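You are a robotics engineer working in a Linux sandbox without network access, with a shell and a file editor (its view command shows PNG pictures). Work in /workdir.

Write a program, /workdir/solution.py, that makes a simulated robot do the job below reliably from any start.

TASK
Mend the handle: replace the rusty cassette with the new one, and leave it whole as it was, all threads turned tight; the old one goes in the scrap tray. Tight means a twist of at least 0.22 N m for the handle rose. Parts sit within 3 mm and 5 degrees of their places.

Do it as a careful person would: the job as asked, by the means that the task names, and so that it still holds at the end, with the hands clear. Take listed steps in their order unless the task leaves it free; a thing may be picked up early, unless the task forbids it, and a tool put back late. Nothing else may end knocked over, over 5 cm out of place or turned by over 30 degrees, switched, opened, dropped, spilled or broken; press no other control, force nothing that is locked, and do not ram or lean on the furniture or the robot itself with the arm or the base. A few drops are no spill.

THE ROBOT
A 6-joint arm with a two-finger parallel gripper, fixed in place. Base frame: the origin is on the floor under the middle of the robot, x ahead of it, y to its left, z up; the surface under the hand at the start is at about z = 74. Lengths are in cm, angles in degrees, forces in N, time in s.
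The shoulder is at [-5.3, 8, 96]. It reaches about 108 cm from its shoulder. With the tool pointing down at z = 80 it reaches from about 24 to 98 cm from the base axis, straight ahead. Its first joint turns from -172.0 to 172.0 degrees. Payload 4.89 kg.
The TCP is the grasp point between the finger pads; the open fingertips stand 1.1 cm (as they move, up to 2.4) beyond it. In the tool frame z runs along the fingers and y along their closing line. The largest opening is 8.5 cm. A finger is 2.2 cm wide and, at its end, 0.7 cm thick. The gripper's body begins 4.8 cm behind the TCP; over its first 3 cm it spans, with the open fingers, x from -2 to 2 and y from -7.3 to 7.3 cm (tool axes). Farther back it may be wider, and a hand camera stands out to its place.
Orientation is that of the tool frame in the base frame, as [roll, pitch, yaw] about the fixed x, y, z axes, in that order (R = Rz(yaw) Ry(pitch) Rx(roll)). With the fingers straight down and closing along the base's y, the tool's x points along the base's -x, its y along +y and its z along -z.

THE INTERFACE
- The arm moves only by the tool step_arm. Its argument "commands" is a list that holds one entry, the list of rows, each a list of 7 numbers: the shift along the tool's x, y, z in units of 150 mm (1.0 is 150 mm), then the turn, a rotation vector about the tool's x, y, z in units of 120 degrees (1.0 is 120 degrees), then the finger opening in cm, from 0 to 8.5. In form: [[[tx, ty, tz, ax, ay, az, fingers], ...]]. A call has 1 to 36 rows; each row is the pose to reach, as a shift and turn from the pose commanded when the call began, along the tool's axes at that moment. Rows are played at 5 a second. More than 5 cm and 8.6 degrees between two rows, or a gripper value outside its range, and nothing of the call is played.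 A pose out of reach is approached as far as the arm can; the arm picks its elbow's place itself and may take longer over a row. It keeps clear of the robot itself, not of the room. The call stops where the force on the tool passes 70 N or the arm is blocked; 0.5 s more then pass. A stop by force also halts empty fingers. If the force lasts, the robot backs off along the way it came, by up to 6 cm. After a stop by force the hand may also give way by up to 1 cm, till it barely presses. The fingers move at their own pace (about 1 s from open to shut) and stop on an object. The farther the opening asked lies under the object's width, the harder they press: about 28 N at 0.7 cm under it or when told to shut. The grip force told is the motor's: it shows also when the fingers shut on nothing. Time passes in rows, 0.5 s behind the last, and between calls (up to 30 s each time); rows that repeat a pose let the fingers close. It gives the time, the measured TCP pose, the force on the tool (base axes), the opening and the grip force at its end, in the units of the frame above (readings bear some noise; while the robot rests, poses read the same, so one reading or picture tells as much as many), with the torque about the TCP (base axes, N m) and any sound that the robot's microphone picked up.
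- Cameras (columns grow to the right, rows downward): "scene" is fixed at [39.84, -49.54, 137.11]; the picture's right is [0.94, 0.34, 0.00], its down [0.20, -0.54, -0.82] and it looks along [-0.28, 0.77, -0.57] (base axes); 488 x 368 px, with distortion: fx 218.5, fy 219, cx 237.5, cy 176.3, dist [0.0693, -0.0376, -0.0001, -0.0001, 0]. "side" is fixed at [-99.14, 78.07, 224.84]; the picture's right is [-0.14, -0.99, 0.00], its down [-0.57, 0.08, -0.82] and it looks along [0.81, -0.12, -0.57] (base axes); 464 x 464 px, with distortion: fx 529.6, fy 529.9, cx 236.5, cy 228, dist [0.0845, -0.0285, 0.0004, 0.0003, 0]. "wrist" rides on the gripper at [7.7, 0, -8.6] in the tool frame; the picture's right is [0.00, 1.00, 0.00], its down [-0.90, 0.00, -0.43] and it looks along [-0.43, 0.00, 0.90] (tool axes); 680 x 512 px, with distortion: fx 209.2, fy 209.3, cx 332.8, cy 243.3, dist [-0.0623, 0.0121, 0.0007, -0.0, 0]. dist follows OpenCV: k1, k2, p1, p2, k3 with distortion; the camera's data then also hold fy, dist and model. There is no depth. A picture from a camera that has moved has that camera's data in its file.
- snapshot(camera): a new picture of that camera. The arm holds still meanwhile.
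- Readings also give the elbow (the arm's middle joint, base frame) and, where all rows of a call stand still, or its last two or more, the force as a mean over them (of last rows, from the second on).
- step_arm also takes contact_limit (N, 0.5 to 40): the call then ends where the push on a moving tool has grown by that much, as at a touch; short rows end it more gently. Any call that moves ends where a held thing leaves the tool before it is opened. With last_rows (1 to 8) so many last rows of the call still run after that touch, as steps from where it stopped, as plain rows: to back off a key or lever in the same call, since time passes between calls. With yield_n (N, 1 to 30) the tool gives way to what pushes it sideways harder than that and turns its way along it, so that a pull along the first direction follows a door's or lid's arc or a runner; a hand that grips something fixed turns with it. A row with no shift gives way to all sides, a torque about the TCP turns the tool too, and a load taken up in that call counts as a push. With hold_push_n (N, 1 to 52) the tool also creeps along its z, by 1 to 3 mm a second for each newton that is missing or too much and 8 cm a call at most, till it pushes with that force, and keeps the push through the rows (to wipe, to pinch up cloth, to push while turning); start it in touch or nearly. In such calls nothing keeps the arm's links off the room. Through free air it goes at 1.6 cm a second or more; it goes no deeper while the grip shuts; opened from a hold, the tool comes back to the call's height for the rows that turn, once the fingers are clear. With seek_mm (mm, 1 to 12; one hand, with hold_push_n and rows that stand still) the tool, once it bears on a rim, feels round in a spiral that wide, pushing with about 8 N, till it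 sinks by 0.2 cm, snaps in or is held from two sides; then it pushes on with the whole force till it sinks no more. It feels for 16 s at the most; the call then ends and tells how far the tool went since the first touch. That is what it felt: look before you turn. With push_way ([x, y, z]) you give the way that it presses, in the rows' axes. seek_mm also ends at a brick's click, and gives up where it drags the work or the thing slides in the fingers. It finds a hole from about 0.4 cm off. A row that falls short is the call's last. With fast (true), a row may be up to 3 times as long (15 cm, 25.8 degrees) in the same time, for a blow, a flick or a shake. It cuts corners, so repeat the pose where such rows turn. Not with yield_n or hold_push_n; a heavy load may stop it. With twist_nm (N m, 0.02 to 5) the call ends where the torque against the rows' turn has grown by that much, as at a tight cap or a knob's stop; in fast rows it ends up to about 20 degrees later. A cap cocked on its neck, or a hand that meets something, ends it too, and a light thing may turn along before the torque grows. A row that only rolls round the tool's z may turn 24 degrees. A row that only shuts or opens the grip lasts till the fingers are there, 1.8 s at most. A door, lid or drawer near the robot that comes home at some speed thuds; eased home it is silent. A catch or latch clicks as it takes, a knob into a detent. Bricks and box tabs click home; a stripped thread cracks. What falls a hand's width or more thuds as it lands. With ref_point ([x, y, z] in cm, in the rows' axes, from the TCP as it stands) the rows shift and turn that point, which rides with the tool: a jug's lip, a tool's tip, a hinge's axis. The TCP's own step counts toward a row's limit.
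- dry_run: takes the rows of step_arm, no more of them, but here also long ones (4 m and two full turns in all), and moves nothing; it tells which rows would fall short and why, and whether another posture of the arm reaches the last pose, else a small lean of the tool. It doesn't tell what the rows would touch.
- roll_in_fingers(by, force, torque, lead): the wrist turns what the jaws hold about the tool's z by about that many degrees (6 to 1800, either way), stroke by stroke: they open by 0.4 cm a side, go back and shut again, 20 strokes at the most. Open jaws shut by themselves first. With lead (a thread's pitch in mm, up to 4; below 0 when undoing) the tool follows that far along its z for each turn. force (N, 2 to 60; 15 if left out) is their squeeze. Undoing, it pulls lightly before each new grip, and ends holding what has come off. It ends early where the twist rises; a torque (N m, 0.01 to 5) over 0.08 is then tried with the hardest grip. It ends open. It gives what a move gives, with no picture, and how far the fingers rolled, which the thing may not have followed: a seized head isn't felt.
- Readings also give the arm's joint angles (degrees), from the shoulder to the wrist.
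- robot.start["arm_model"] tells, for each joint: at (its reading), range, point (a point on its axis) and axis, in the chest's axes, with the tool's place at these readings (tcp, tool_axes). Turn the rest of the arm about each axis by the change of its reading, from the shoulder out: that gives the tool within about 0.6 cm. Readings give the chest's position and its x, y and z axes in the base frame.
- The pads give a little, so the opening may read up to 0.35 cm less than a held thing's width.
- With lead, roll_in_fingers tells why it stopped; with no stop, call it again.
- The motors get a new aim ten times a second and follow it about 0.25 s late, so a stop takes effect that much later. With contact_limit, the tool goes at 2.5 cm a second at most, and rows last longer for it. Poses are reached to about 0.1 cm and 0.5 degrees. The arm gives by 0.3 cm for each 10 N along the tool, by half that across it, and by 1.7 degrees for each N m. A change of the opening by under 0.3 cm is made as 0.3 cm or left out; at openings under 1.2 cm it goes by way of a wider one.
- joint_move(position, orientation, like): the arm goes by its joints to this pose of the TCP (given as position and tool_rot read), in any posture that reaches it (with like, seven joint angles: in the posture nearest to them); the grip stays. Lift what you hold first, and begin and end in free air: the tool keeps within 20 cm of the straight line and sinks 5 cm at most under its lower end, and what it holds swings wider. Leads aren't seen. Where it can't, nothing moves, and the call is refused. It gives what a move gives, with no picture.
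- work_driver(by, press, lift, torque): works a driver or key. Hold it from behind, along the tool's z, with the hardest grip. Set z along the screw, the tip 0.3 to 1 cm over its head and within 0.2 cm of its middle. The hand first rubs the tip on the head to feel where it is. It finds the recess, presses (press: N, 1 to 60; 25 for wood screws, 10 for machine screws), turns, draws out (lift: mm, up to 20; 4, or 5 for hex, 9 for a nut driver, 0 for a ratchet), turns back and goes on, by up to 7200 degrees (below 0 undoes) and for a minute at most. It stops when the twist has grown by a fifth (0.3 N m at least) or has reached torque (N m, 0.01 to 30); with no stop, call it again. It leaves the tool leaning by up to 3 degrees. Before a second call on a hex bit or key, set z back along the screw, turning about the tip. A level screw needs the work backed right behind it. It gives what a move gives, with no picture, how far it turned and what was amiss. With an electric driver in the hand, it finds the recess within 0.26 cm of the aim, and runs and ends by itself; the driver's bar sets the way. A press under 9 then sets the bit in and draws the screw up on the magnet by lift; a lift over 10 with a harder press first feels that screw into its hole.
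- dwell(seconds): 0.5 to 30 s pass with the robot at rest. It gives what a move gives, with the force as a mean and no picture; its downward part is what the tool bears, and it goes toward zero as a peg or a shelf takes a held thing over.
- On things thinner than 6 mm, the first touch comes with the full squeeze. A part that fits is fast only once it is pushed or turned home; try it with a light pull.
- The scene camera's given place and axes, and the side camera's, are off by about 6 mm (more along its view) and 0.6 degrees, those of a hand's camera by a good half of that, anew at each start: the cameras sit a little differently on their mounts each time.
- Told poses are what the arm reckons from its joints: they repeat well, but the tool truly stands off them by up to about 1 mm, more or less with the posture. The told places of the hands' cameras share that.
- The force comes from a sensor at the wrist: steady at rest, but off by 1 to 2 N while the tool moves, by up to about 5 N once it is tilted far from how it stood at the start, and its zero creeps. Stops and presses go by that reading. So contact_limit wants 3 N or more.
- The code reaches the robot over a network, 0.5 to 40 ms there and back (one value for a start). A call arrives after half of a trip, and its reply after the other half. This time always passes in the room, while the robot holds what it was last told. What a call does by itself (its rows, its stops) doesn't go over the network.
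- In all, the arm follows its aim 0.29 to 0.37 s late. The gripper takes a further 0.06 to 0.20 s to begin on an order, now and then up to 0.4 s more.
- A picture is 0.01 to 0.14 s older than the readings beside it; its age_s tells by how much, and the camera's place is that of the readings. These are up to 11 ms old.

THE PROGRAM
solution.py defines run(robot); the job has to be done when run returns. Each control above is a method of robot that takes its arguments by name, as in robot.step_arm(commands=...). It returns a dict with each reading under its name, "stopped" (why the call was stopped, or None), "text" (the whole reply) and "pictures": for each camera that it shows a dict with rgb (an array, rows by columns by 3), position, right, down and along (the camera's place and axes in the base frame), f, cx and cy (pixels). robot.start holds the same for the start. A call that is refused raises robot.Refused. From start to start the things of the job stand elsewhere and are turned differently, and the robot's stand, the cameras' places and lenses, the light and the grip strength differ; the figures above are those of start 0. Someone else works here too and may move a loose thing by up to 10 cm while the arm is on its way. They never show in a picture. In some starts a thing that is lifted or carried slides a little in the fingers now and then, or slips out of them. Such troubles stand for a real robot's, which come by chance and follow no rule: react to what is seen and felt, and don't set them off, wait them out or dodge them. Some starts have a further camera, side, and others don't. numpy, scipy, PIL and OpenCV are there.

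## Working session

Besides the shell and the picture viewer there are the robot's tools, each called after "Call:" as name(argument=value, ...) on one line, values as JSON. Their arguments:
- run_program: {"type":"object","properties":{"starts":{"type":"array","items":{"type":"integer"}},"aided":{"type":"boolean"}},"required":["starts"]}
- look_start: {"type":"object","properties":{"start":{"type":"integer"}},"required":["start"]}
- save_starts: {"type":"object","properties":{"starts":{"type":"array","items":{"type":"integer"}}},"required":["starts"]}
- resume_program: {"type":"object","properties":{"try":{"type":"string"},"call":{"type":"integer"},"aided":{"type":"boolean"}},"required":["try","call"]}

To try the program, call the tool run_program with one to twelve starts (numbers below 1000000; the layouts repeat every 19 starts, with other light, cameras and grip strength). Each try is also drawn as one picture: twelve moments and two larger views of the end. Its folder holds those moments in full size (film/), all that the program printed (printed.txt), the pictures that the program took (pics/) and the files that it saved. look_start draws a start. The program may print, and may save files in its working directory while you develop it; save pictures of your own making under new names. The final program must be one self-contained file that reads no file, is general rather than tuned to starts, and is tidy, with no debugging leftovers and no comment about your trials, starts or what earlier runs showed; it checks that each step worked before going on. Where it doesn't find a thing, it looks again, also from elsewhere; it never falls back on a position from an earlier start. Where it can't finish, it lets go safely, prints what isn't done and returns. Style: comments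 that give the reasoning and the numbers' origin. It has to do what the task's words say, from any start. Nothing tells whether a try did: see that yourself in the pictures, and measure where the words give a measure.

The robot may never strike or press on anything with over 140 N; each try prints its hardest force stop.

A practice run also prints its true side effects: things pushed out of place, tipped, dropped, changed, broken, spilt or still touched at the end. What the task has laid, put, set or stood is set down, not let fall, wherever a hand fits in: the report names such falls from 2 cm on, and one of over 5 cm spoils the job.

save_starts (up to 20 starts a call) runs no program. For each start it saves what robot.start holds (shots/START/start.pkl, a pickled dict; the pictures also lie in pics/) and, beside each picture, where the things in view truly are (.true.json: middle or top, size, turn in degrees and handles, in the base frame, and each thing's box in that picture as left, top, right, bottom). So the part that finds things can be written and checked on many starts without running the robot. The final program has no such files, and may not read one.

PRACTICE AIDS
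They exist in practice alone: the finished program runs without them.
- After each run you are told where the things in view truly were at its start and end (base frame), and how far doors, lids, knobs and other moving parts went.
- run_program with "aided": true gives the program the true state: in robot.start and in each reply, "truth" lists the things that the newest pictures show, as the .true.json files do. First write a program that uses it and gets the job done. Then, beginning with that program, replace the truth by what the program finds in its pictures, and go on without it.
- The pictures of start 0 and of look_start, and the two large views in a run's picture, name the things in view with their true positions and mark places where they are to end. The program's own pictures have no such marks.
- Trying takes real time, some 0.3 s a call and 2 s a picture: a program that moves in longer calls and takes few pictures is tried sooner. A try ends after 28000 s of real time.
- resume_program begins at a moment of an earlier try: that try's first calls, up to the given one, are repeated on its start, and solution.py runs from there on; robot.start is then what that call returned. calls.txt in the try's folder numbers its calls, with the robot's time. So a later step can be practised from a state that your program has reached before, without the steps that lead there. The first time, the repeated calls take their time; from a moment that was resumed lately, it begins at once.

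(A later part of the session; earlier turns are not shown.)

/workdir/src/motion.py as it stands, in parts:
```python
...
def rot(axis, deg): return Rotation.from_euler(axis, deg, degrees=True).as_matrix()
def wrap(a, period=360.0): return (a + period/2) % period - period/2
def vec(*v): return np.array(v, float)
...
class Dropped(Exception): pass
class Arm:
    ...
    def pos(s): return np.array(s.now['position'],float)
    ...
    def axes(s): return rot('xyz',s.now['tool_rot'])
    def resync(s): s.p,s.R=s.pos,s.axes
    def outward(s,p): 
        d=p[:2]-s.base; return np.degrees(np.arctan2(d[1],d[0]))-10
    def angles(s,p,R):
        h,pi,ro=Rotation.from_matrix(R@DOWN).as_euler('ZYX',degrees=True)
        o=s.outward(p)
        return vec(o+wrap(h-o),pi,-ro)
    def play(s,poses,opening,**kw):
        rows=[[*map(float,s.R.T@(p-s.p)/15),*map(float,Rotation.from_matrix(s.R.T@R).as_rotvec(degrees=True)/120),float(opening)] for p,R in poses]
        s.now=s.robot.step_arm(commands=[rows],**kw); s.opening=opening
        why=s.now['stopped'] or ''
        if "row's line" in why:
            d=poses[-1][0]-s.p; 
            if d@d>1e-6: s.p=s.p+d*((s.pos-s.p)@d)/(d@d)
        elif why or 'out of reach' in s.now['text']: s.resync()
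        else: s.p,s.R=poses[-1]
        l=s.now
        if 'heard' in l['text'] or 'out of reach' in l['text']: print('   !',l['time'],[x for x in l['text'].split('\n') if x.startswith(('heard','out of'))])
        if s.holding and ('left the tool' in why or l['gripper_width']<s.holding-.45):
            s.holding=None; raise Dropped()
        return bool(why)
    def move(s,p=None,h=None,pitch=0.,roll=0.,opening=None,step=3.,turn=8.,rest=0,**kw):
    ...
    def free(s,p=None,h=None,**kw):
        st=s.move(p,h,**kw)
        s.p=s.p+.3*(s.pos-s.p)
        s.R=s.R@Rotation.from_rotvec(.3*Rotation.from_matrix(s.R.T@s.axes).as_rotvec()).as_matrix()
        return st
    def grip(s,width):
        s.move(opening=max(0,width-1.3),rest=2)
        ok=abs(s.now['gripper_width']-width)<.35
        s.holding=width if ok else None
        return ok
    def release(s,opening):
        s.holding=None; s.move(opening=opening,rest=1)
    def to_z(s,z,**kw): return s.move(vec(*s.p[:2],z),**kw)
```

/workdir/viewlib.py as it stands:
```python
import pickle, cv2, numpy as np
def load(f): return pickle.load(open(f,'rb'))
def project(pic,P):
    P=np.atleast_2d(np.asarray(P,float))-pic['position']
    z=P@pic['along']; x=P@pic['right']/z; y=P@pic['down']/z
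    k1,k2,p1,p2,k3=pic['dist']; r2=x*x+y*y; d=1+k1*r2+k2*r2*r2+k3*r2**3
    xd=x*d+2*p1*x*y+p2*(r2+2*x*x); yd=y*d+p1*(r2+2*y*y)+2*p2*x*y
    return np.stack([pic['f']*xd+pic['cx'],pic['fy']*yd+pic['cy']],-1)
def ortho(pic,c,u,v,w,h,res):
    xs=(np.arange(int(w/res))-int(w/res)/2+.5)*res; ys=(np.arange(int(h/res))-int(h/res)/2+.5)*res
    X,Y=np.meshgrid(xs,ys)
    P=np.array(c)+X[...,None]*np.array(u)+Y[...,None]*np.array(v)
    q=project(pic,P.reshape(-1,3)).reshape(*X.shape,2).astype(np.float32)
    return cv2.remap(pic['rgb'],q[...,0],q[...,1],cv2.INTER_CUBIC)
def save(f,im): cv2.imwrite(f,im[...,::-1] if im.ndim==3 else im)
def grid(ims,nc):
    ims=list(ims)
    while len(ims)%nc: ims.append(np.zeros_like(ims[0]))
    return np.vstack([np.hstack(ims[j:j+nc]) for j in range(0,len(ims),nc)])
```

```bash
cd /workdir && cat > src/aided2.py <<'EOF'
def truth(r): return {o['name']:o for o in r['truth']}
class Stop(Exception): pass
def run(robot):
    a=Arm(robot); n=[0]; known=truth(robot.start)
    def look(tag):
        r=robot.snapshot(camera='wrist'); n[0]+=1
        pickle.dump(dict(pic=r['pictures']['wrist'],pos=a.now['position'],rot=a.now['tool_rot'],w=a.now['gripper_width'],truth=r['truth'],tag=tag),open(f's{n[0]:03d}_{tag}.pkl','wb'))
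        known.update(truth(r)); return truth(r)
    ref={}
    def rel(name,tag):
        o=look(tag).get(name)
        if o is None: print('  not seen',name,tag); return vec(0,0,0),0
        d=a.axes.T@(np.array(o['centre'])-a.pos); y=wrap(o['yaw']-a.angles(a.pos,a.axes)[0])
        if tag.endswith('got'): ref[name]=d,y,o['tilt']
        else:
            d0,y0,t0=ref[name]
            if np.linalg.norm(d-d0)>.22 or abs(wrap(y-y0))>3 or abs(o['tilt']-t0)>2: print('  SLID',tag,(d-d0).round(2),round(wrap(y-y0)),o['tilt'],a.now['gripper_width'])
        return d,y
    c=np.array(known['handle rose']['centre']); yaw=known['handle rose']['yaw']
    D=lambda x,y,z: vec(c[0],c[1],0)+rot('z',yaw)@[x,y,z]
    L=lambda p: rot('z',-yaw)@(np.array(p)-D(0,0,0))
    a.free(D(10,-20,100),yaw+90,opening=8.5); look('survey')
    for p,h,pi in ((D(4,-5,91),90,0),(D(6,-4,90),0,0),(D(2,-5,90),170,0),(D(4,-4,88),90,-25),(D(4,-5,89),60,20)):
        a.free(p,yaw+h,pitch=pi); look('calib')
    def lost(name):
        print('DROPPED',name,'t',a.now['time'],'tcp',L(a.pos).round(1))
        robot.dwell(seconds=2)
        a.resync(); a.to_z(89,opening=8.5)
        for p,h in ((D(4,-5,90),90),(D(10,-15,100),90)):
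            a.free(p,yaw+h); o=look('lost').get(name)
        if o: print('   lies',L(o['centre']).round(1),o['yaw']-yaw,o['tilt'])
        if not o or o['tilt']>15: raise Stop()
    def fetch(name,width,above,square=False,tag=''):
        for k in range(3):
            t=np.array(known[name]['centre']); th=yaw+90
            if square: th+=wrap(known[name]['yaw']-th,90)
            if np.linalg.norm(L(t)[:2])<.5: th=yaw+45
            a.free(vec(*t[:2],86),th,opening=width+1.3); look(tag+'_high')
            t2=np.array(known[name]['centre'])
            if np.linalg.norm(t2-t)<.2: break
            print('  MOVED',name,L(t).round(1),L(t2).round(1))
        a.to_z(t[2]+above,step=1,contact_limit=4)
        if not a.grip(width): print('  MISSED',name,a.now['gripper_width'],L(t),L(look('missed')[name]['centre'])); a.release(width+1.3); raise Dropped()
        rel(name,tag+'_got')
    def attempt(name,f):
        for k in range(4):
            try: return f(k)
            except Dropped: lost(name)
        raise Stop()
    def over(name,tag,z,h):
        a.free(D(0,0,z),h,rest=1); d,y=rel(name,tag+'_over')
        return d,y
    def lever_off(k):
        name='door lever'
        if k and abs(known[name]['centre'][2]-83.1)>.4: raise Stop()
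        a.free(D(.2,0,88),yaw,opening=4.5); a.to_z(84.2,step=1,contact_limit=6); a.grip(1.9); rel(name,'lever_got')
        a.to_z(85.2,step=.25); a.to_z(87.2)
        a.free(D(12,-7.9,87.2),yaw+90); a.to_z(81.3); rel(name,'lever_over'); a.to_z(78.5,step=.2,contact_limit=3); a.release(4); a.to_z(86)
    def rose_off(k):
        name='handle rose'
        if k and np.linalg.norm(L(known[name]['centre'])[:2])>.5: fetch(name,5.2,1.45,tag='rose')
        else:
            a.free(D(0,0,86),a.outward(c)-120,opening=6.4); a.to_z(80.7+.3*(k>0),step=1,contact_limit=6)
            for j in range(8):
                a.grip(5.2); o=a.outward(c)
                a.move(a.p+[0,0,.067],o+120,turn=20); z=a.p[2]
                if j>=3 or k:
                    st=a.to_z(z+.6,step=.15,contact_limit=7)
                    if not st: break
                a.release(6.3); a.move(D(0,0,z),o-120,turn=20)
            rel(name,'rose_got')
        a.to_z(85.5); a.free(D(6.3,0,85.5),yaw+90); rel(name,'rose_over'); a.to_z(82); a.to_z(79.8,step=.2,contact_limit=3); a.release(6.4); a.to_z(86)
    def bush_off(k):
        name='nylon bush'; known.setdefault(name,dict(centre=D(0,0,80.2),yaw=yaw))
        fetch(name,1.8,2.22,tag='bush')
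        a.to_z(86.2); a.free(D(-3.7,-3.6,86.2),yaw+90); rel(name,'bush_over'); a.to_z(82.3); a.to_z(80.5,step=.2,contact_limit=3); a.release(3); a.to_z(86)
    def rusty_off(k):
        name='rusty cassette'; known.setdefault(name,dict(centre=D(0,0,79.2),yaw=yaw))
        fetch(name,3.8,1.95,tag='rusty')
        a.to_z(85.9); t=np.array(known['lev scrap']['top']); th=known['lev scrap']['yaw']+90; th=a.outward(t)+wrap(th-a.outward(t),180)
        a.free(vec(*t[:2],85.9),th); rel(name,'rusty_over'); t2=np.array(known['lev scrap']['top'])
        if np.linalg.norm(t2-t)>.2: print('  MOVED tray',t2-t)
        a.free(vec(*t2[:2],85.9)); a.to_z(78); a.to_z(76,step=.2,contact_limit=3); a.release(5); a.to_z(86); look('rusty_parked')
    def cass_on(k):
        name='cassette'
        if k and np.linalg.norm(L(known[name]['centre'])-[0,0,79.2])<.3: return
        fetch(name,3.8,1.95,square=True,tag='cass')
        a.to_z(86.2); d,y=over(name,'cass',86.2,yaw+90)
        a.free(a.p-a.R@[d[0],0,0]*(abs(d[0])>.15),yaw+90-wrap(y,90)); a.to_z(80.9,step=.2,contact_limit=15); print('  cass z',a.pos[2]); a.release(5); a.to_z(86)
    def bush_on(k):
        name='nylon bush'
        if k and np.linalg.norm(L(known[name]['centre'])-[0,0,80.2])<.3: return
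        fetch(name,1.8,2.22,tag='bush'); a.to_z(86.2); d,y=over(name,'bush',86.2,yaw+90)
        a.free(a.p-a.R@[d[0],0,0]*(abs(d[0])>.15)); a.to_z(82.1,step=.2,contact_limit=8); print('  bush z',a.pos[2]); a.release(3); a.to_z(86)
    def rose_on(k):
        name='handle rose'
        if not(k and np.linalg.norm(L(known[name]['centre'])-[0,0,79.6])<.3):
            fetch(name,5.2,1.45,tag='rose'); a.to_z(85.7); d,y=over(name,'rose',85.7,yaw+90)
            a.free(a.p-a.R@[d[0],0,0]*(abs(d[0])>.15)); a.to_z(80.6,step=.2,contact_limit=8); print('  rose z',a.pos[2]); a.release(6.3)
        a.move(D(0,0,80.95),yaw+90,opening=6.3)
        for j in range(3):
            a.now=robot.roll_in_fingers(by=1620,force=20,lead=1.,torque=.45); a.resync(); a.opening=6.5
            print('  roll',a.now['time'],a.pos,[x for x in a.now['text'].split('\n') if x.split(':')[0] in ('heard','stopped','fingers rolled','strokes')])
            if a.now['stopped']: break
        o=look('rose_tight')['handle rose']; print('  rose',o['centre'][2],o['yaw']-yaw)
        a.to_z(86)
    def lever_on(k):
        name='door lever'
        if k: raise Stop()
        a.free(D(10,-4,86),yaw+10); o=look('lever_side')[name]
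        if np.linalg.norm(L(o['centre'])-[11.9,-2.3,78.1])>.4: print('  lever at',L(o['centre']).round(1),o['yaw']-yaw,o['tilt'])
        a.free(D(12,-7.9,86),yaw+90,opening=4.5); look('lever_low'); a.to_z(79.3,step=1,contact_limit=4); a.grip(1.9); rel(name,'lever_got'); a.to_z(87.2)
        a.free(D(.2,0,87.2),yaw,rest=1); rel(name,'lever_over'); a.to_z(82.5,step=.15,contact_limit=35); print('  push',a.now['force'],a.pos); a.resync(); a.release(4.5); a.to_z(88); o=look('end')[name]; print('  end',L(o['centre']).round(1),o['yaw']-yaw,o['tilt'])
    try:
        for name,f in (('door lever',lever_off),('handle rose',rose_off),('nylon bush',bush_off),('rusty cassette',rusty_off),('cassette',cass_on),('nylon bush',bush_on),('handle rose',rose_on),('door lever',lever_on)): attempt(name,f)
    except Stop: print('STOP')
EOF
sed -i "s/if 'heard' in l\['text'\] or 'out of reach'/if ('heard' in l['text'] and 'heard: pop' not in l['text']) or 'out of reach'/" src/motion.py
cat src/motion.py src/aided2.py > solution.py
```

```text
(no output)
```

Call:
run_program(starts=[0,1,2,3,4,5,6,7,8,9,10,11], aided=true)

```text
start 0: the program ran to its end; ended at 315 s after 143 calls; force stops 0; side effects: none; picture: runs/021_start0/film.png
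truly, at the start (base frame, cm): cassette middle [13.9, 72.6, 74.4], turned -123.0 degrees; nylon bush middle [19.8, 86.3, 80.2], turned -45.0 degrees; handle rose middle [19.8, 86.3, 79.3], turned -45.0 degrees; door lever middle [23.9, 82.2, 83.0], turned -45.0 degrees; lev scrap top [25.7, 64.6, 74.4], turned -136.0 degrees; scrap tray middle [25.7, 64.6, 75.5], turned -136.0 degrees
truly, at the end (base frame, cm): cassette middle [19.8, 86.3, 79.2], turned -135.0 degrees; nylon bush middle [19.8, 86.3, 80.2], turned -8.0 degrees; handle rose middle [19.8, 86.3, 79.3], turned -100.0 degrees; door lever middle [23.9, 82.2, 83.0], turned -45.0 degrees; lev scrap top [25.7, 64.6, 74.4], turned -136.0 degrees; scrap tray middle [25.7, 64.6, 75.5], turned -136.0 degrees; leaflet middle [43.1, 107.0, 87.3], turned -55.0 degrees; lever rest middle [6.7, 112.1, 76.1], turned -45.0 degrees
  cass z 81.22
  bush z 82.48
  rose z 81.05
  roll 264.4 [19.85 86.29 80.78] ['fingers rolled: 1020.0', 'strokes: 7']
  roll 288.7 [19.79 86.25 80.76] ['fingers rolled: 79.0', 'strokes: 3', 'stopped: the twist at the wrist rose to the torque asked for']
  rose 79.3 -55.0
   ! 311.4 ['heard: snap']
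  push [-1.8, -7.7, 29.3] [19.99 86.16 84.21]
  end [ 5.8  0.  83. ] 0.0 0

start 1: the program ran to its end; ended at 306 s after 144 calls; force stops 0; side effects: none; picture: runs/021_start1/film.png
truly, at the start (base frame, cm): cassette middle [30.0, 61.3, 74.4], turned 157.0 degrees; nylon bush middle [12.7, 79.2, 80.2], turned -45.0 degrees; handle rose middle [12.7, 79.2, 79.3], turned -45.0 degrees; door lever middle [16.8, 75.1, 83.0], turned -45.0 degrees; lev scrap top [41.7, 55.2, 74.4], turned -45.0 degrees; scrap tray middle [41.7, 55.2, 75.5], turned -45.0 degrees
truly, at the end (base frame, cm): cassette middle [12.7, 79.2, 79.2], turned 134.0 degrees; nylon bush middle [12.7, 79.2, 80.2], turned 1.0 degrees; handle rose middle [12.7, 79.2, 79.3], turned -114.0 degrees; door lever middle [16.9, 75.2, 83.0], turned -44.0 degrees; rusty cassette middle [41.7, 55.3, 74.8], turned 0.0 degrees; lev scrap top [41.7, 55.2, 74.4], turned -45.0 degrees; leaflet middle [30.7, 97.3, 87.3], turned -49.0 degrees; lever rest middle [-0.4, 105.0, 76.1], turned -45.0 degrees; scrap tray middle [41.7, 55.2, 75.5], turned -45.0 degrees
  cass z 81.2
  bush z 82.47
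  rose z 81.09
  roll 256.6 [12.61 79.2  80.78] ['fingers rolled: 1020.0', 'strokes: 7']
  roll 280.0 [12.6  79.17 80.82] ['fingers rolled: 82.0', 'strokes: 3', 'stopped: the twist at the wrist rose to the torque asked for']
  rose 79.3 -69.0
   ! 302.6 ['heard: snap']
  push [-1.1, -4.5, 31.2] [12.79 79.1  84.2 ]
  end [ 5.8  0.1 83. ] 1.0 0

start 2: the program ran to its end; ended at 314 s after 143 calls; force stops 0; side effects: none; picture: runs/021_start2/film.png
truly, at the start (base frame, cm): cassette middle [21.3, 69.3, 74.4], turned 82.0 degrees; handle rose middle [16.3, 89.8, 79.3], turned -45.0 degrees; door lever middle [20.3, 85.7, 83.0], turned -45.0 degrees; lev scrap top [45.3, 65.8, 74.4], turned -45.0 degrees
truly, at the end (base frame, cm): nylon bush middle [16.3, 89.8, 80.2], turned 0.0 degrees; handle rose middle [16.3, 89.8, 79.3], turned -108.0 degrees; door lever middle [20.3, 85.7, 83.0], turned -45.0 degrees; rusty cassette middle [45.3, 65.8, 74.8], turned 0.0 degrees; lev scrap top [45.3, 65.8, 74.4], turned -45.0 degrees; lever rest middle [3.2, 115.6, 76.1], turned -45.0 degrees; leaflet middle [48.0, 107.1, 87.3], turned -44.0 degrees; scrap tray middle [45.3, 65.8, 75.5], turned -45.0 degrees
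  cass z 81.11
  bush z 82.25
  rose z 81.04
  roll 262.9 [16.22 89.81 80.82] ['fingers rolled: 1020.0', 'strokes: 7']
  roll 287.5 [16.24 89.8  80.83] ['fingers rolled: 79.0', 'strokes: 3', 'stopped: the twist at the wrist rose to the torque asked for']
  rose 79.3 -63.0
   ! 310.4 ['heard: snap']
  push [-4.7, -6.5, 28.6] [16.37 89.63 84.22]
  end [ 5.7 -0.1 83. ] 0.0 0

start 3: the program ran to its end; ended at 304 s after 143 calls; force stops 0; side effects: none; picture: runs/021_start3/film.png
truly, at the start (base frame, cm): cassette middle [6.9, 70.3, 74.4], turned -158.0 degrees; nylon bush middle [16.3, 75.7, 80.2], turned -45.0 degrees; handle rose middle [16.3, 75.7, 79.3], turned -45.0 degrees; door lever middle [20.3, 71.6, 83.0], turned -45.0 degrees; lev scrap top [45.3, 51.6, 74.4], turned -45.0 degrees; scrap tray middle [45.3, 51.6, 75.5], turned -45.0 degrees
truly, at the end (base frame, cm): cassette middle [16.3, 75.6, 79.2], turned -135.0 degrees; nylon bush middle [16.3, 75.7, 80.2], turned 0.0 degrees; handle rose middle [16.3, 75.7, 79.3], turned -102.0 degrees; door lever middle [20.3, 71.6, 83.0], turned -45.0 degrees; rusty cassette middle [45.3, 51.5, 74.8], turned 0.0 degrees; lev scrap top [45.3, 51.6, 74.4], turned -45.0 degrees; leaflet middle [44.6, 90.2, 87.3], turned -56.0 degrees; lever rest middle [3.2, 101.5, 76.1], turned -45.0 degrees; scrap tray middle [45.3, 51.6, 75.5], turned -45.0 degrees
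  SLID rose_over [-0.18 -0.15 -0.  ] 0 0 5.16
  cass z 81.17
  bush z 82.42
  rose z 81.02
  roll 254.8 [16.14 75.67 80.79] ['fingers rolled: 1020.0', 'strokes: 7']
  roll 278.2 [16.2  75.73 80.78] ['fingers rolled: 81.0', 'strokes: 3', 'stopped: the twist at the wrist rose to the torque asked for']
  rose 79.3 -57.0
  SLID lever_over [-0.16  0.18 -0.04] -1 0 1.88
   ! 300.8 ['heard: snap']
  push [-1.7, -0.8, -4.6] [16.31 75.52 83.51]
  end [ 5.7 -0.1 83. ] 0.0 0

start 4: the program ran to its end; ended at 326 s after 159 calls; force stops 0; side effects: none; picture: runs/021_start4/film.png
truly, at the start (base frame, cm): cassette middle [33.8, 70.7, 74.4], turned 173.0 degrees; handle rose middle [16.3, 75.7, 79.3], turned -45.0 degrees; door lever middle [20.3, 71.6, 83.0], turned -45.0 degrees; lev scrap top [30.5, 48.4, 74.4], turned 113.0 degrees
truly, at the end (base frame, cm): nylon bush middle [16.2, 75.7, 80.2], turned 45.0 degrees; handle rose middle [16.3, 75.7, 79.3], turned 133.0 degrees; door lever middle [20.3, 71.6, 83.0], turned -45.0 degrees; rusty cassette middle [30.5, 48.4, 74.8], turned -22.0 degrees; lev scrap top [30.5, 48.4, 74.4], turned 113.0 degrees; lever rest middle [3.2, 101.5, 76.1], turned -45.0 degrees; scrap tray middle [30.5, 48.4, 75.5], turned 113.0 degrees; leaflet middle [46.2, 94.6, 87.3], turned -45.0 degrees
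DROPPED handle rose t 91.5 tcp [ 0.2 -0.1 85.5]
   lies [ 0.1 -0.1 80. ] 113.0 15
  cass z 81.46
  bush z 82.42
  rose z 81.08
  roll 277.1 [16.28 75.64 80.78] ['fingers rolled: 1020.0', 'strokes: 7']
  roll 300.5 [16.21 75.64 80.77] ['fingers rolled: 83.0', 'strokes: 3', 'stopped: the twist at the wrist rose to the torque asked for']
  rose 79.3 178.0
   ! 322.5 ['heard: snap']
  push [-0.5, -4.9, 2.7] [16.44 75.49 84.25]
  end [ 5.7 -0.1 83. ] 0.0 0

start 5: the program ran to its end; ended at 331 s after 156 calls; force stops 0; side effects: none; picture: runs/021_start5/film.png
truly, at the start (base frame, cm): cassette middle [26.0, 80.2, 74.4], turned 30.0 degrees; handle rose middle [12.7, 79.2, 79.3], turned -45.0 degrees; door lever middle [16.8, 75.1, 83.0], turned -45.0 degrees; lev scrap top [41.7, 55.2, 74.4], turned -45.0 degrees
truly, at the end (base frame, cm): nylon bush middle [12.7, 79.2, 80.2], turned 0.0 degrees; handle rose middle [12.7, 79.2, 79.3], turned -111.0 degrees; door lever middle [16.8, 75.1, 83.0], turned -45.0 degrees; rusty cassette middle [41.8, 55.3, 74.8], turned 0.0 degrees; lev scrap top [41.7, 55.2, 74.4], turned -45.0 degrees; leaflet middle [31.4, 101.4, 87.3], turned -56.0 degrees; lever rest middle [-0.4, 105.0, 76.1], turned -45.0 degrees; scrap tray middle [41.7, 55.2, 75.5], turned -45.0 degrees
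DROPPED cassette t 150.1 tcp [ 8.7 10.1 86.1]
   lies [ 8.7 10.1 74.4] 74.0 0
  cass z 81.11
  bush z 82.4
  rose z 81.12
  roll 279.7 [12.67 79.28 80.84] ['fingers rolled: 1020.0', 'strokes: 7']
  roll 304.1 [12.75 79.2  80.88] ['fingers rolled: 80.0', 'strokes: 3', 'stopped: the twist at the wrist rose to the torque asked for']
  rose 79.3 -66.0
   ! 327.3 ['heard: snap']
  push [-3.0, -4.5, 23.4] [12.81 79.1  83.84]
  end [ 5.8 -0.  83. ] 0.0 0

start 6: the program ran to its end; ended at 326 s after 157 calls; force stops 0; side effects: none; picture: runs/021_start6/film.png
truly, at the start (base frame, cm): cassette middle [33.7, 71.2, 74.4], turned -99.0 degrees; nylon bush middle [16.3, 89.8, 80.2], turned -45.0 degrees; handle rose middle [16.3, 89.8, 79.3], turned -45.0 degrees; door lever middle [20.3, 85.7, 83.0], turned -45.0 degrees; lev scrap top [45.3, 65.8, 74.4], turned -45.0 degrees
truly, at the end (base frame, cm): cassette middle [16.3, 89.8, 79.2], turned -135.0 degrees; nylon bush middle [16.3, 89.8, 80.2], turned 0.0 degrees; handle rose middle [16.3, 89.8, 79.3], turned -114.0 degrees; door lever middle [20.3, 85.7, 83.0], turned -45.0 degrees; rusty cassette middle [45.3, 65.7, 74.8], turned 0.0 degrees; lev scrap top [45.3, 65.8, 74.4], turned -45.0 degrees; leaflet middle [28.2, 115.4, 87.3], turned -51.0 degrees; lever rest middle [3.2, 115.6, 76.1], turned -45.0 degrees; scrap tray middle [45.3, 65.8, 75.5], turned -45.0 degrees
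DROPPED door lever t 28.5 tcp [ 3.3 -2.  88. ]
   lies [ 5.9  0.1 83.4] 0.0 7
  SLID lever_over [ 0.03 -0.05  0.34] 0 8 1.86
  SLID cass_over [-0.13 -0.06  0.54] 0 0 3.76
  cass z 81.65
  bush z 82.44
  rose z 81.03
  roll 276.9 [16.08 89.78 80.7 ] ['fingers rolled: 1020.0', 'strokes: 7']
  roll 300.5 [16.1  89.81 80.79] ['fingers rolled: 81.0', 'strokes: 3', 'stopped: the twist at the wrist rose to the torque asked for']
  rose 79.3 -69.0
  SLID lever_over [-0.04  0.13  0.49] 0 4 1.86
   ! 322.8 ['heard: snap']
  push [-5.4, 0.6, 24.0] [16.27 89.74 83.88]
  end [ 5.7 -0.1 83. ] 0.0 0

start 7: the program ran to its end; ended at 248 s after 173 calls; force stops 0; side effects: none; picture: runs/021_start7/film.png
truly, at the start (base frame, cm): cassette middle [39.0, 68.0, 74.4], turned 34.0 degrees; nylon bush middle [19.8, 72.1, 80.2], turned -45.0 degrees; handle rose middle [19.8, 72.1, 79.3], turned -45.0 degrees; door lever middle [23.9, 68.0, 83.0], turned -45.0 degrees; lev scrap top [33.2, 49.4, 74.4], turned -115.0 degrees; scrap tray middle [33.2, 49.4, 75.5], turned -115.0 degrees
truly, at the end (base frame, cm): cassette middle [19.8, 72.2, 79.2], turned 45.0 degrees; nylon bush middle [19.8, 72.2, 80.2], turned -1.0 degrees; handle rose middle [23.1, 68.9, 79.4], turned -69.0 degrees; door lever middle [26.6, 62.1, 78.1], turned 45.0 degrees; rusty cassette middle [33.2, 49.4, 74.8], turned -70.0 degrees; lev scrap top [33.2, 49.4, 74.4], turned -115.0 degrees; scrap tray middle [33.2, 49.4, 75.5], turned -115.0 degrees
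DROPPED cassette t 145.6 tcp [16.5 10.7 86.1]
   lies [16.4 10.6 74.4] 79.0 0
  cass z 81.13
  bush z 82.42
DROPPED handle rose t 199.2 tcp [ 6.3  0.1 85.6]
   lies [ 4.6  0.1 79.4] -24.0 5
  MISSED handle rose 3.89 [ 4.59619408  0.07071068 79.4       ] [ 4.59619408  0.07071068 79.4       ]
DROPPED handle rose t 213.7 tcp [ 4.6  0.  84. ]
   lies [ 4.6  0.1 79.4] -24.0 5
  MISSED handle rose 3.89 [ 4.59619408  0.07071068 79.4       ] [ 4.59619408  0.07071068 79.4       ]
DROPPED handle rose t 227.6 tcp [ 4.6  0.1 84. ]
   lies [ 4.6  0.1 79.4] -24.0 5
  MISSED handle rose 3.89 [ 4.59619408  0.07071068 79.4       ] [ 4.59619408  0.07071068 79.4       ]
DROPPED handle rose t 241.6 tcp [ 4.6  0.1 84. ]
   lies [ 4.6  0.1 79.4] -24.0 5
STOP

start 8: the program ran to its end; ended at 304 s after 143 calls; force stops 0; side effects: none; picture: runs/021_start8/film.png
truly, at the start (base frame, cm): cassette middle [39.4, 55.2, 74.4], turned -124.0 degrees; nylon bush middle [26.9, 79.2, 80.2], turned -45.0 degrees; handle rose middle [26.9, 79.2, 79.3], turned -45.0 degrees; door lever middle [31.0, 75.1, 83.0], turned -45.0 degrees; lev scrap top [48.4, 70.5, 74.4], turned 59.0 degrees
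truly, at the end (base frame, cm): cassette middle [26.9, 79.2, 79.2], turned -135.0 degrees; nylon bush middle [26.9, 79.2, 80.2], turned 0.0 degrees; handle rose middle [26.9, 79.2, 79.3], turned -98.0 degrees; door lever middle [30.9, 75.1, 83.0], turned -45.0 degrees; rusty cassette middle [48.3, 70.6, 74.8], turned -76.0 degrees; lev scrap top [48.4, 70.5, 74.4], turned 59.0 degrees; scrap tray middle [48.4, 70.5, 75.5], turned 59.0 degrees; lever rest middle [13.8, 105.0, 76.1], turned -45.0 degrees; leaflet middle [57.6, 96.2, 87.3], turned -48.0 degrees
  cass z 81.2
  bush z 82.43
  rose z 81.03
  roll 254.9 [26.88 79.25 80.81] ['fingers rolled: 1030.0', 'strokes: 7']
  roll 278.4 [26.92 79.21 80.81] ['fingers rolled: 81.0', 'strokes: 3', 'stopped: the twist at the wrist rose to the torque asked for']
  rose 79.3 -53.0
   ! 300.8 ['heard: snap']
  push [-2.6, -4.7, 20.9] [26.96 79.08 83.75]
  end [ 5.7 -0.1 83. ] 0.0 0

start 9: the program ran to its end; ended at 105 s after 65 calls; force stops 0; side effects: none; picture: runs/021_start9/film.png
truly, at the start (base frame, cm): cassette middle [25.1, 76.7, 74.4], turned -10.0 degrees; handle rose middle [12.7, 72.1, 79.3], turned -45.0 degrees; door lever middle [16.8, 68.0, 83.0], turned -45.0 degrees; lev scrap top [41.7, 48.1, 74.4], turned -45.0 degrees; scrap tray middle [41.7, 48.1, 75.5], turned -45.0 degrees
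truly, at the end (base frame, cm): cassette middle [25.1, 76.7, 74.4], turned -10.0 degrees; nylon bush middle [12.7, 72.2, 80.2], turned -45.0 degrees; handle rose middle [15.0, 69.7, 80.3], turned 2.0 degrees; door lever middle [19.6, 62.0, 78.1], turned 45.0 degrees; rusty cassette middle [12.7, 72.1, 79.2], turned -45.0 degrees; lev scrap top [41.7, 48.1, 74.4], turned -45.0 degrees; scrap tray middle [41.7, 48.1, 75.5], turned -45.0 degrees
DROPPED handle rose t 97.9 tcp [ 3.8  0.  85.5]
   lies [ 3.3 -0.1 80.3] 47.0 28
STOP

start 10: the program ran to its end; ended at 300 s after 144 calls; force stops 0; side effects: none; picture: runs/021_start10/film.png
truly, at the start (base frame, cm): cassette middle [53.4, 63.6, 74.4], turned 33.0 degrees; nylon bush middle [33.9, 79.2, 80.2], turned -45.0 degrees; handle rose middle [33.9, 79.2, 79.3], turned -45.0 degrees; door lever middle [38.0, 75.1, 83.0], turned -45.0 degrees; lev scrap top [62.9, 55.2, 74.4], turned -45.0 degrees
truly, at the end (base frame, cm): cassette middle [33.9, 79.2, 79.2], turned 45.0 degrees; nylon bush middle [33.9, 79.2, 80.2], turned -3.0 degrees; handle rose middle [33.9, 79.2, 79.3], turned -92.0 degrees; door lever middle [38.0, 75.1, 83.0], turned -45.0 degrees; lev scrap top [62.9, 55.2, 74.4], turned -45.0 degrees; leaflet middle [58.1, 87.8, 87.3], turned -45.0 degrees; lever rest middle [20.9, 105.0, 76.1], turned -45.0 degrees; scrap tray middle [62.9, 55.2, 75.5], turned -45.0 degrees
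  cass z 81.18
  bush z 82.44
  rose z 81.05
  roll 250.6 [33.95 79.17 80.83] ['fingers rolled: 1030.0', 'strokes: 7']
  roll 275.3 [34.03 79.23 80.83] ['fingers rolled: 96.0', 'strokes: 3', 'stopped: the twist at the wrist rose to the torque asked for']
  rose 79.3 -47.0
   ! 296.9 ['heard: snap']
  push [-0.3, -4.3, 29.0] [34.09 79.14 84.21]
  end [ 5.8 -0.  83. ] 0.0 0

start 11: the program ran to its end; ended at 139 s after 89 calls; force stops 0; side effects: none; picture: runs/021_start11/film.png
truly, at the start (base frame, cm): cassette middle [26.1, 67.6, 74.4], turned -33.0 degrees; nylon bush middle [19.8, 86.3, 80.2], turned -45.0 degrees; handle rose middle [19.8, 86.3, 79.3], turned -45.0 degrees; door lever middle [23.9, 82.2, 83.0], turned -45.0 degrees; lev scrap top [48.8, 62.2, 74.4], turned -45.0 degrees
truly, at the end (base frame, cm): cassette middle [26.1, 67.6, 74.4], turned -33.0 degrees; nylon bush middle [14.6, 86.4, 79.0], turned 0.0 degrees; handle rose middle [24.3, 81.9, 79.2], turned -72.0 degrees; door lever middle [26.8, 76.2, 78.1], turned 45.0 degrees; rusty cassette middle [36.8, 74.2, 74.4], turned -161.0 degrees; lev scrap top [48.8, 62.2, 74.4], turned -45.0 degrees; scrap tray middle [48.8, 62.2, 75.5], turned -45.0 degrees
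DROPPED rusty cassette t 130.8 tcp [22.1  2.  85.9]
   lies [20.6  3.5 74.4] -116.0 180
STOP
```

```bash
cd /workdir && cat > t2.py <<'EOF'
from viewlib import *
import glob
ims=[]
for s in (4,6,7,9,11):
    fs=sorted(glob.glob(f'runs/021_start{s}/*lost.pkl'))
    f=fs[2] if s==7 else fs[0]
    ims.append(load(f)['pic']['rgb'][60:420,100:580])
ims.append(load(sorted(glob.glob('runs/021_start3/*lever_side.pkl'))[0])['pic']['rgb'][60:420,100:580])
save('v/a.png',cv2.resize(grid(ims,3),None,fx=1.3,fy=1.3,interpolation=cv2.INTER_CUBIC))
EOF
python t2.py
```

```text
(no output)
```

View /workdir/v/a.png

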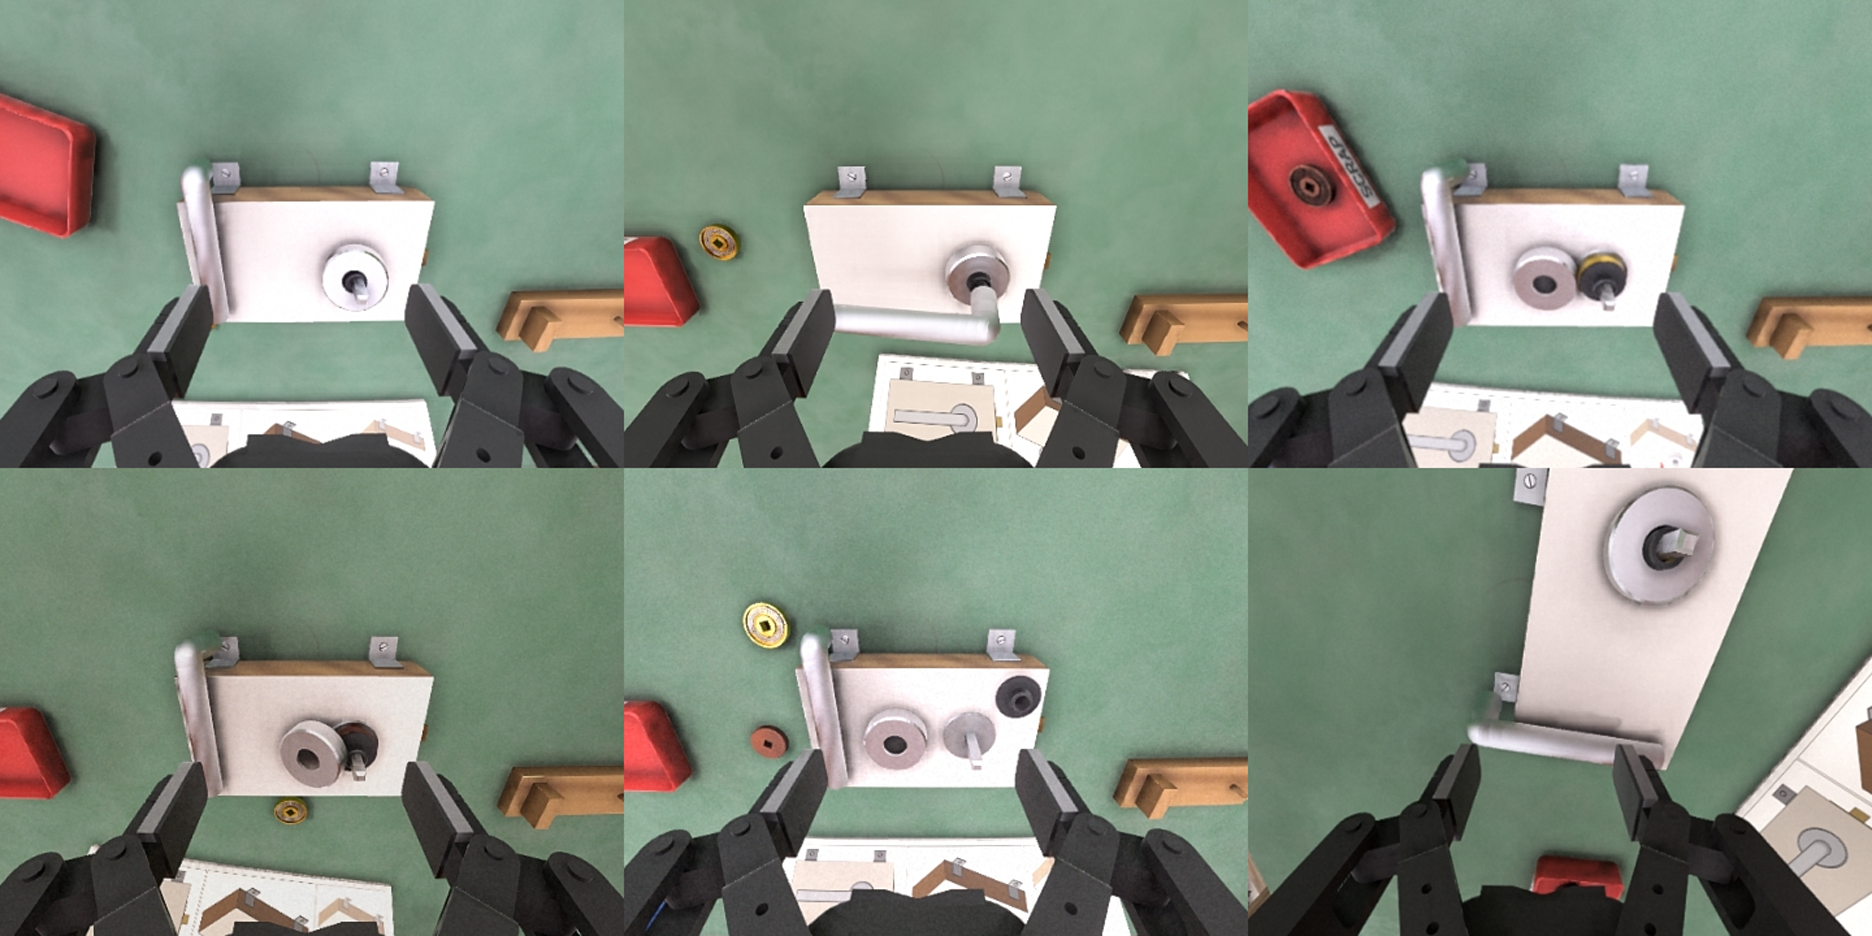

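```bash
cd /workdir && cat > t2.py <<'EOF'
from viewlib import *
import glob
ims=[]
fs=sorted(glob.glob('runs/021_start6/s*.pkl')); print([f.split('/')[-1][:-4] for f in fs])
for tag,k in (('lever_got',0),('lever_over',0),('lever_over',1),('lever_low',0),('rose_over',1),('rose_high',0),('bush_over',1),('bush_high',1),('cass_over',0),('cass_high',0),('rusty_high',0),('rusty_got',0)):
    f=[f for f in fs if f.endswith(tag+'.pkl')][k]
    ims.append(load(f)['pic']['rgb'][180:400,233:433])
save('v/a.png',cv2.resize(grid(ims,4),None,fx=2.3,fy=2.3,interpolation=cv2.INTER_CUBIC))
EOF
python t2.py
```

```text
['s001_survey', 's002_calib', 's003_calib', 's004_calib', 's005_calib', 's006_calib', 's007_lever_got', 's008_lost', 's009_lost', 's010_lever_got', 's011_lever_over', 's012_rose_got', 's013_rose_over', 's014_bush_high', 's015_bush_got', 's016_bush_over', 's017_rusty_high', 's018_rusty_got', 's019_rusty_over', 's020_rusty_parked', 's021_cass_high', 's022_cass_got', 's023_cass_over', 's024_bush_high', 's025_bush_got', 's026_bush_over', 's027_rose_high', 's028_rose_got', 's029_rose_over', 's030_rose_tight', 's031_lever_side', 's032_lever_low', 's033_lever_got', 's034_lever_over', 's035_end']
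```

View /workdir/v/a.png

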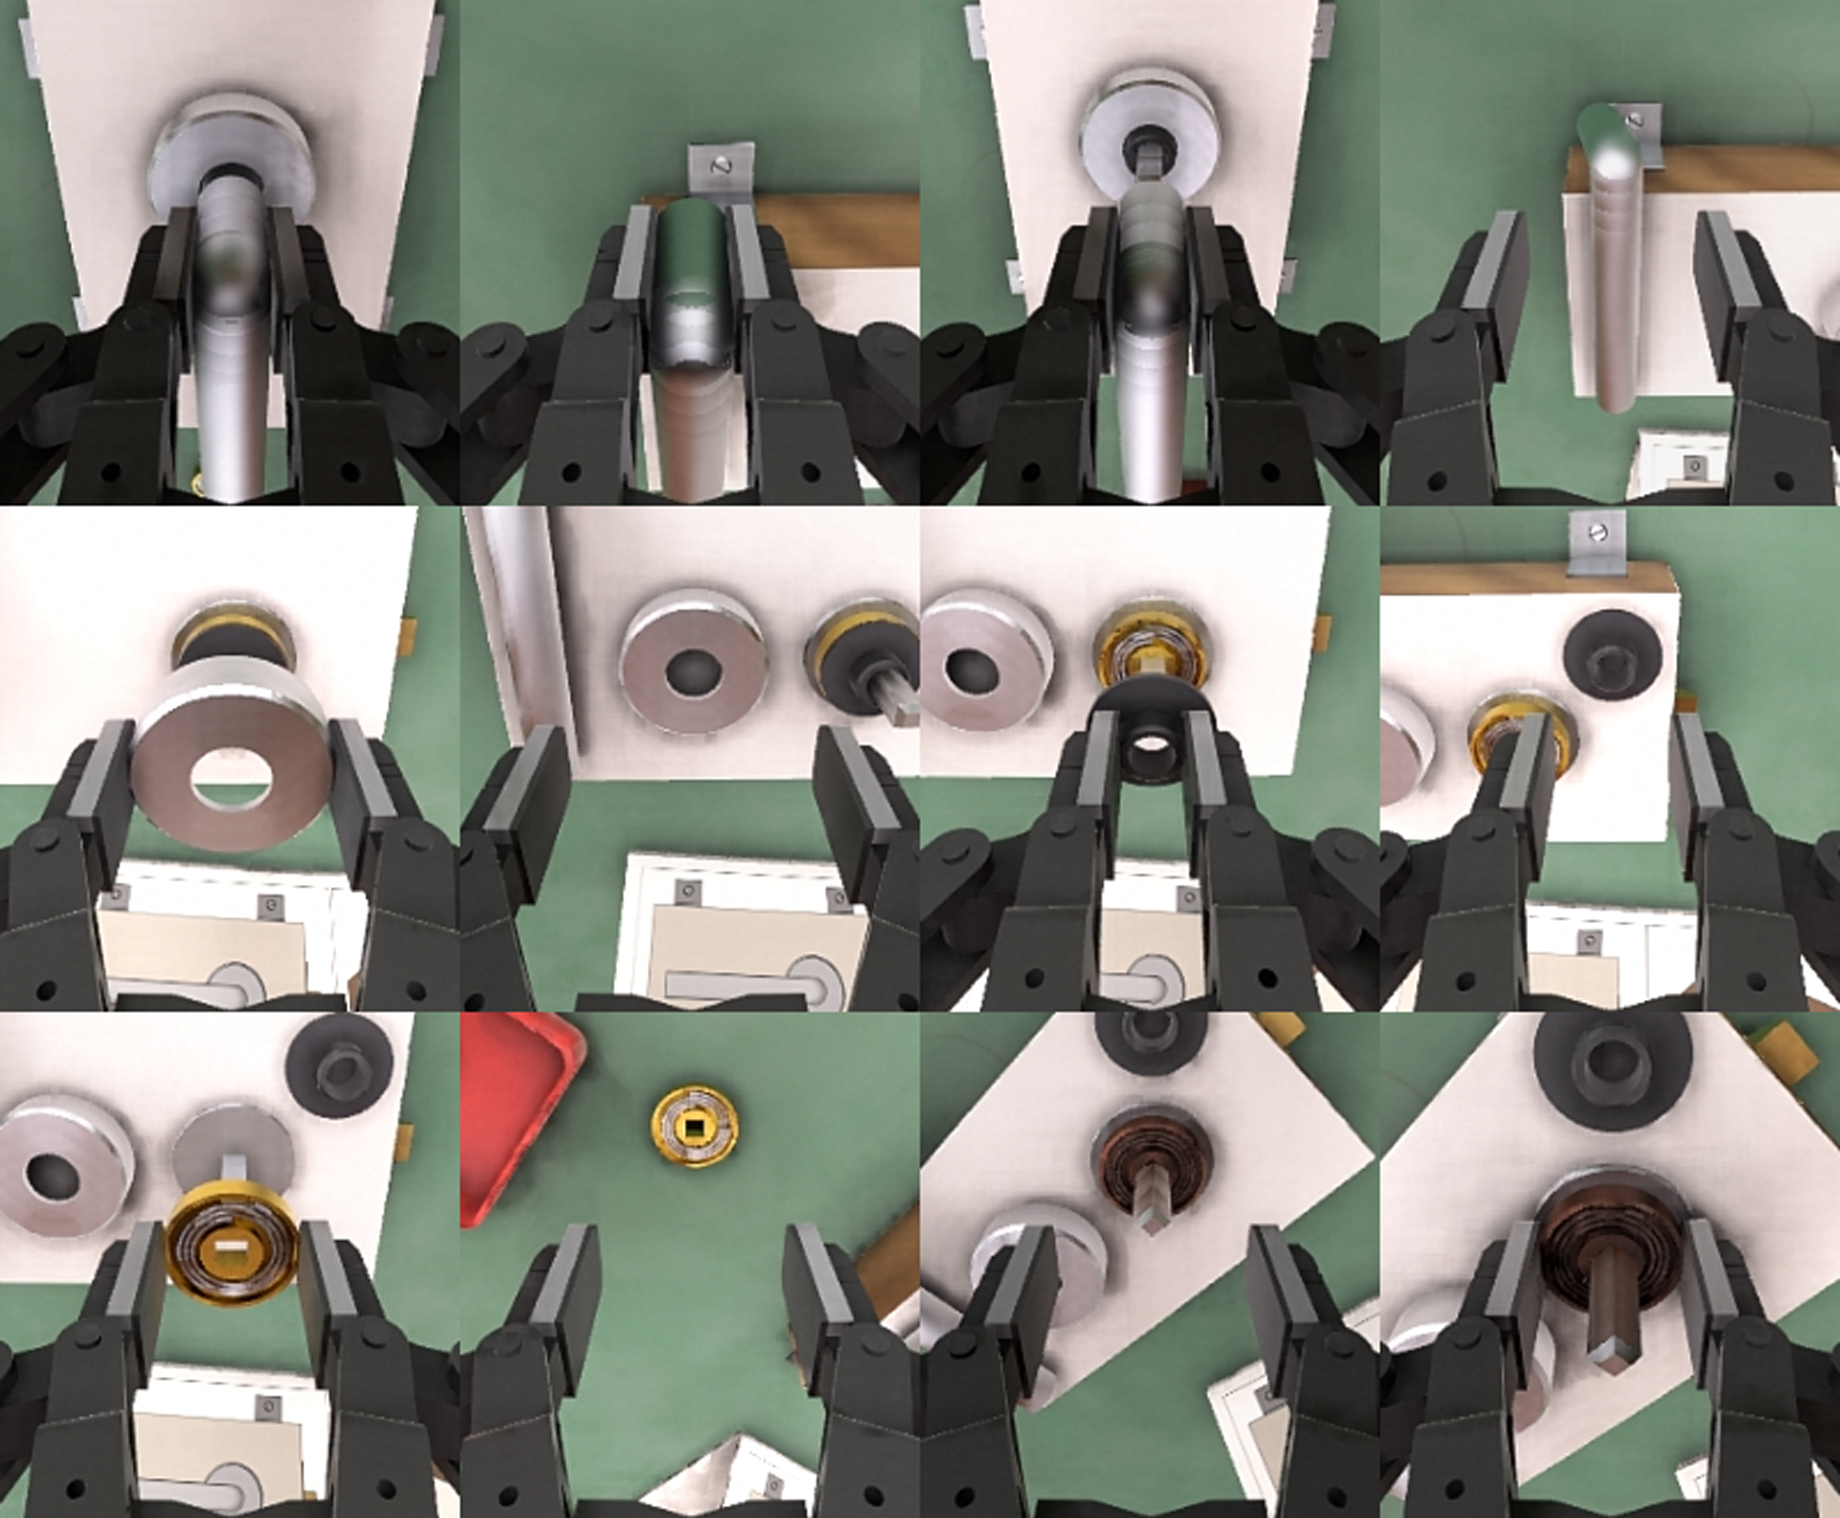

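```bash
cd /workdir
python - <<'EOF'
import pickle
d=pickle.load(open('/workdir/runs/021_start6/s002_calib.pkl','rb'))
print({k:v for k,v in d['pic'].items() if k!='rgb'}, d['pos'], d['rot'])
s=pickle.load(open('/workdir/shots/3/start.pkl','rb'))
print({k:v for k,v in s.items() if k not in('pictures','text')})
EOF
cat > t2.py <<'EOF'
from viewlib import *
import glob
ims=[load(f)['pic']['rgb'] for f in sorted(glob.glob('runs/021_start2/s00[1-6]*.pkl'))]
save('v/a.png',grid(ims,3))
EOF
python t2.py
```

```text
{'position': array([10.28, 77.99, 99.54]), 'right': array([-0.7092,  0.705 , -0.0034]), 'down': array([0.636 , 0.6419, 0.4283]), 'along': array([ 0.3041,  0.3017, -0.9037]), 'f': 209.2, 'cx': 332.8, 'cy': 243.3, 'fy': 209.3, 'dist': array([-0.0623,  0.0121,  0.0007, -0.    ,  0.    ]), 'model': 'radial', 'age_s': 0.035} [15.64, 83.46, 91.05] [-179.9, -0.1, -134.9]
{'stopped': None, 'time': 0.0, 'position': [29.35, 52.95, 107.1], 'tool_rot': [179.9, 0.1, -179.9], 'force': [0.0, 0.0, 0.0], 'wrist_torque': [0.0, 0.0, 0.0], 'gripper_width': 8.52, 'finger_force': 0.0, 'joint angles': [52.8, 10.3, 0.0, 89.2, 99.7, 90.0, 52.7], 'elbow': [10.0, 6.48, 137.81], 'chest position': [0.0, -0.0, 96.0], 'chest axes': [[1.0, 0.0, 0.0], [0.0, 1.0, 0.0], [0.0, 0.0, 1.0]], 'arm_model': {'at': [52.83, 10.33, 0.0, 89.24, 99.67, 90.03, 52.7], 'range': [[-170.0, 170.0], [-95.0, 112.0], [0.0, 0.0], [2.0, 164.0], [-66.0, 273.0], [-170.0, 170.0], [-175.0, 175.0]], 'point': [[6.0, 0.0, 0.0], [-5.0, 8.34, 0.0], [-5.0, 8.34, 0.0], [10.05, 6.5, 41.81], [33.4, 37.3, 35.29], [23.28, 44.97, 35.29], [29.34, 52.95, 25.31]], 'axis': [[0.0, 0.0, 1.0], [-0.7968, 0.6042, 0.0], [0.0, 0.0, 0.0], [-0.7968, 0.6042, 0.0], [0.7968, -0.6042, 0.0], [-0.6042, -0.7968, -0.0017], [0.0015, 0.001, -1.0]], 'slides': [False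, False, False, False, False, False, False], 'tcp': [29.36, 52.96, 11.11], 'tool_axes': [[-1.0, -0.0023, -0.0015], [-0.0023, 1.0, 0.001], [0.0015, 0.001, -1.0]]}}
```

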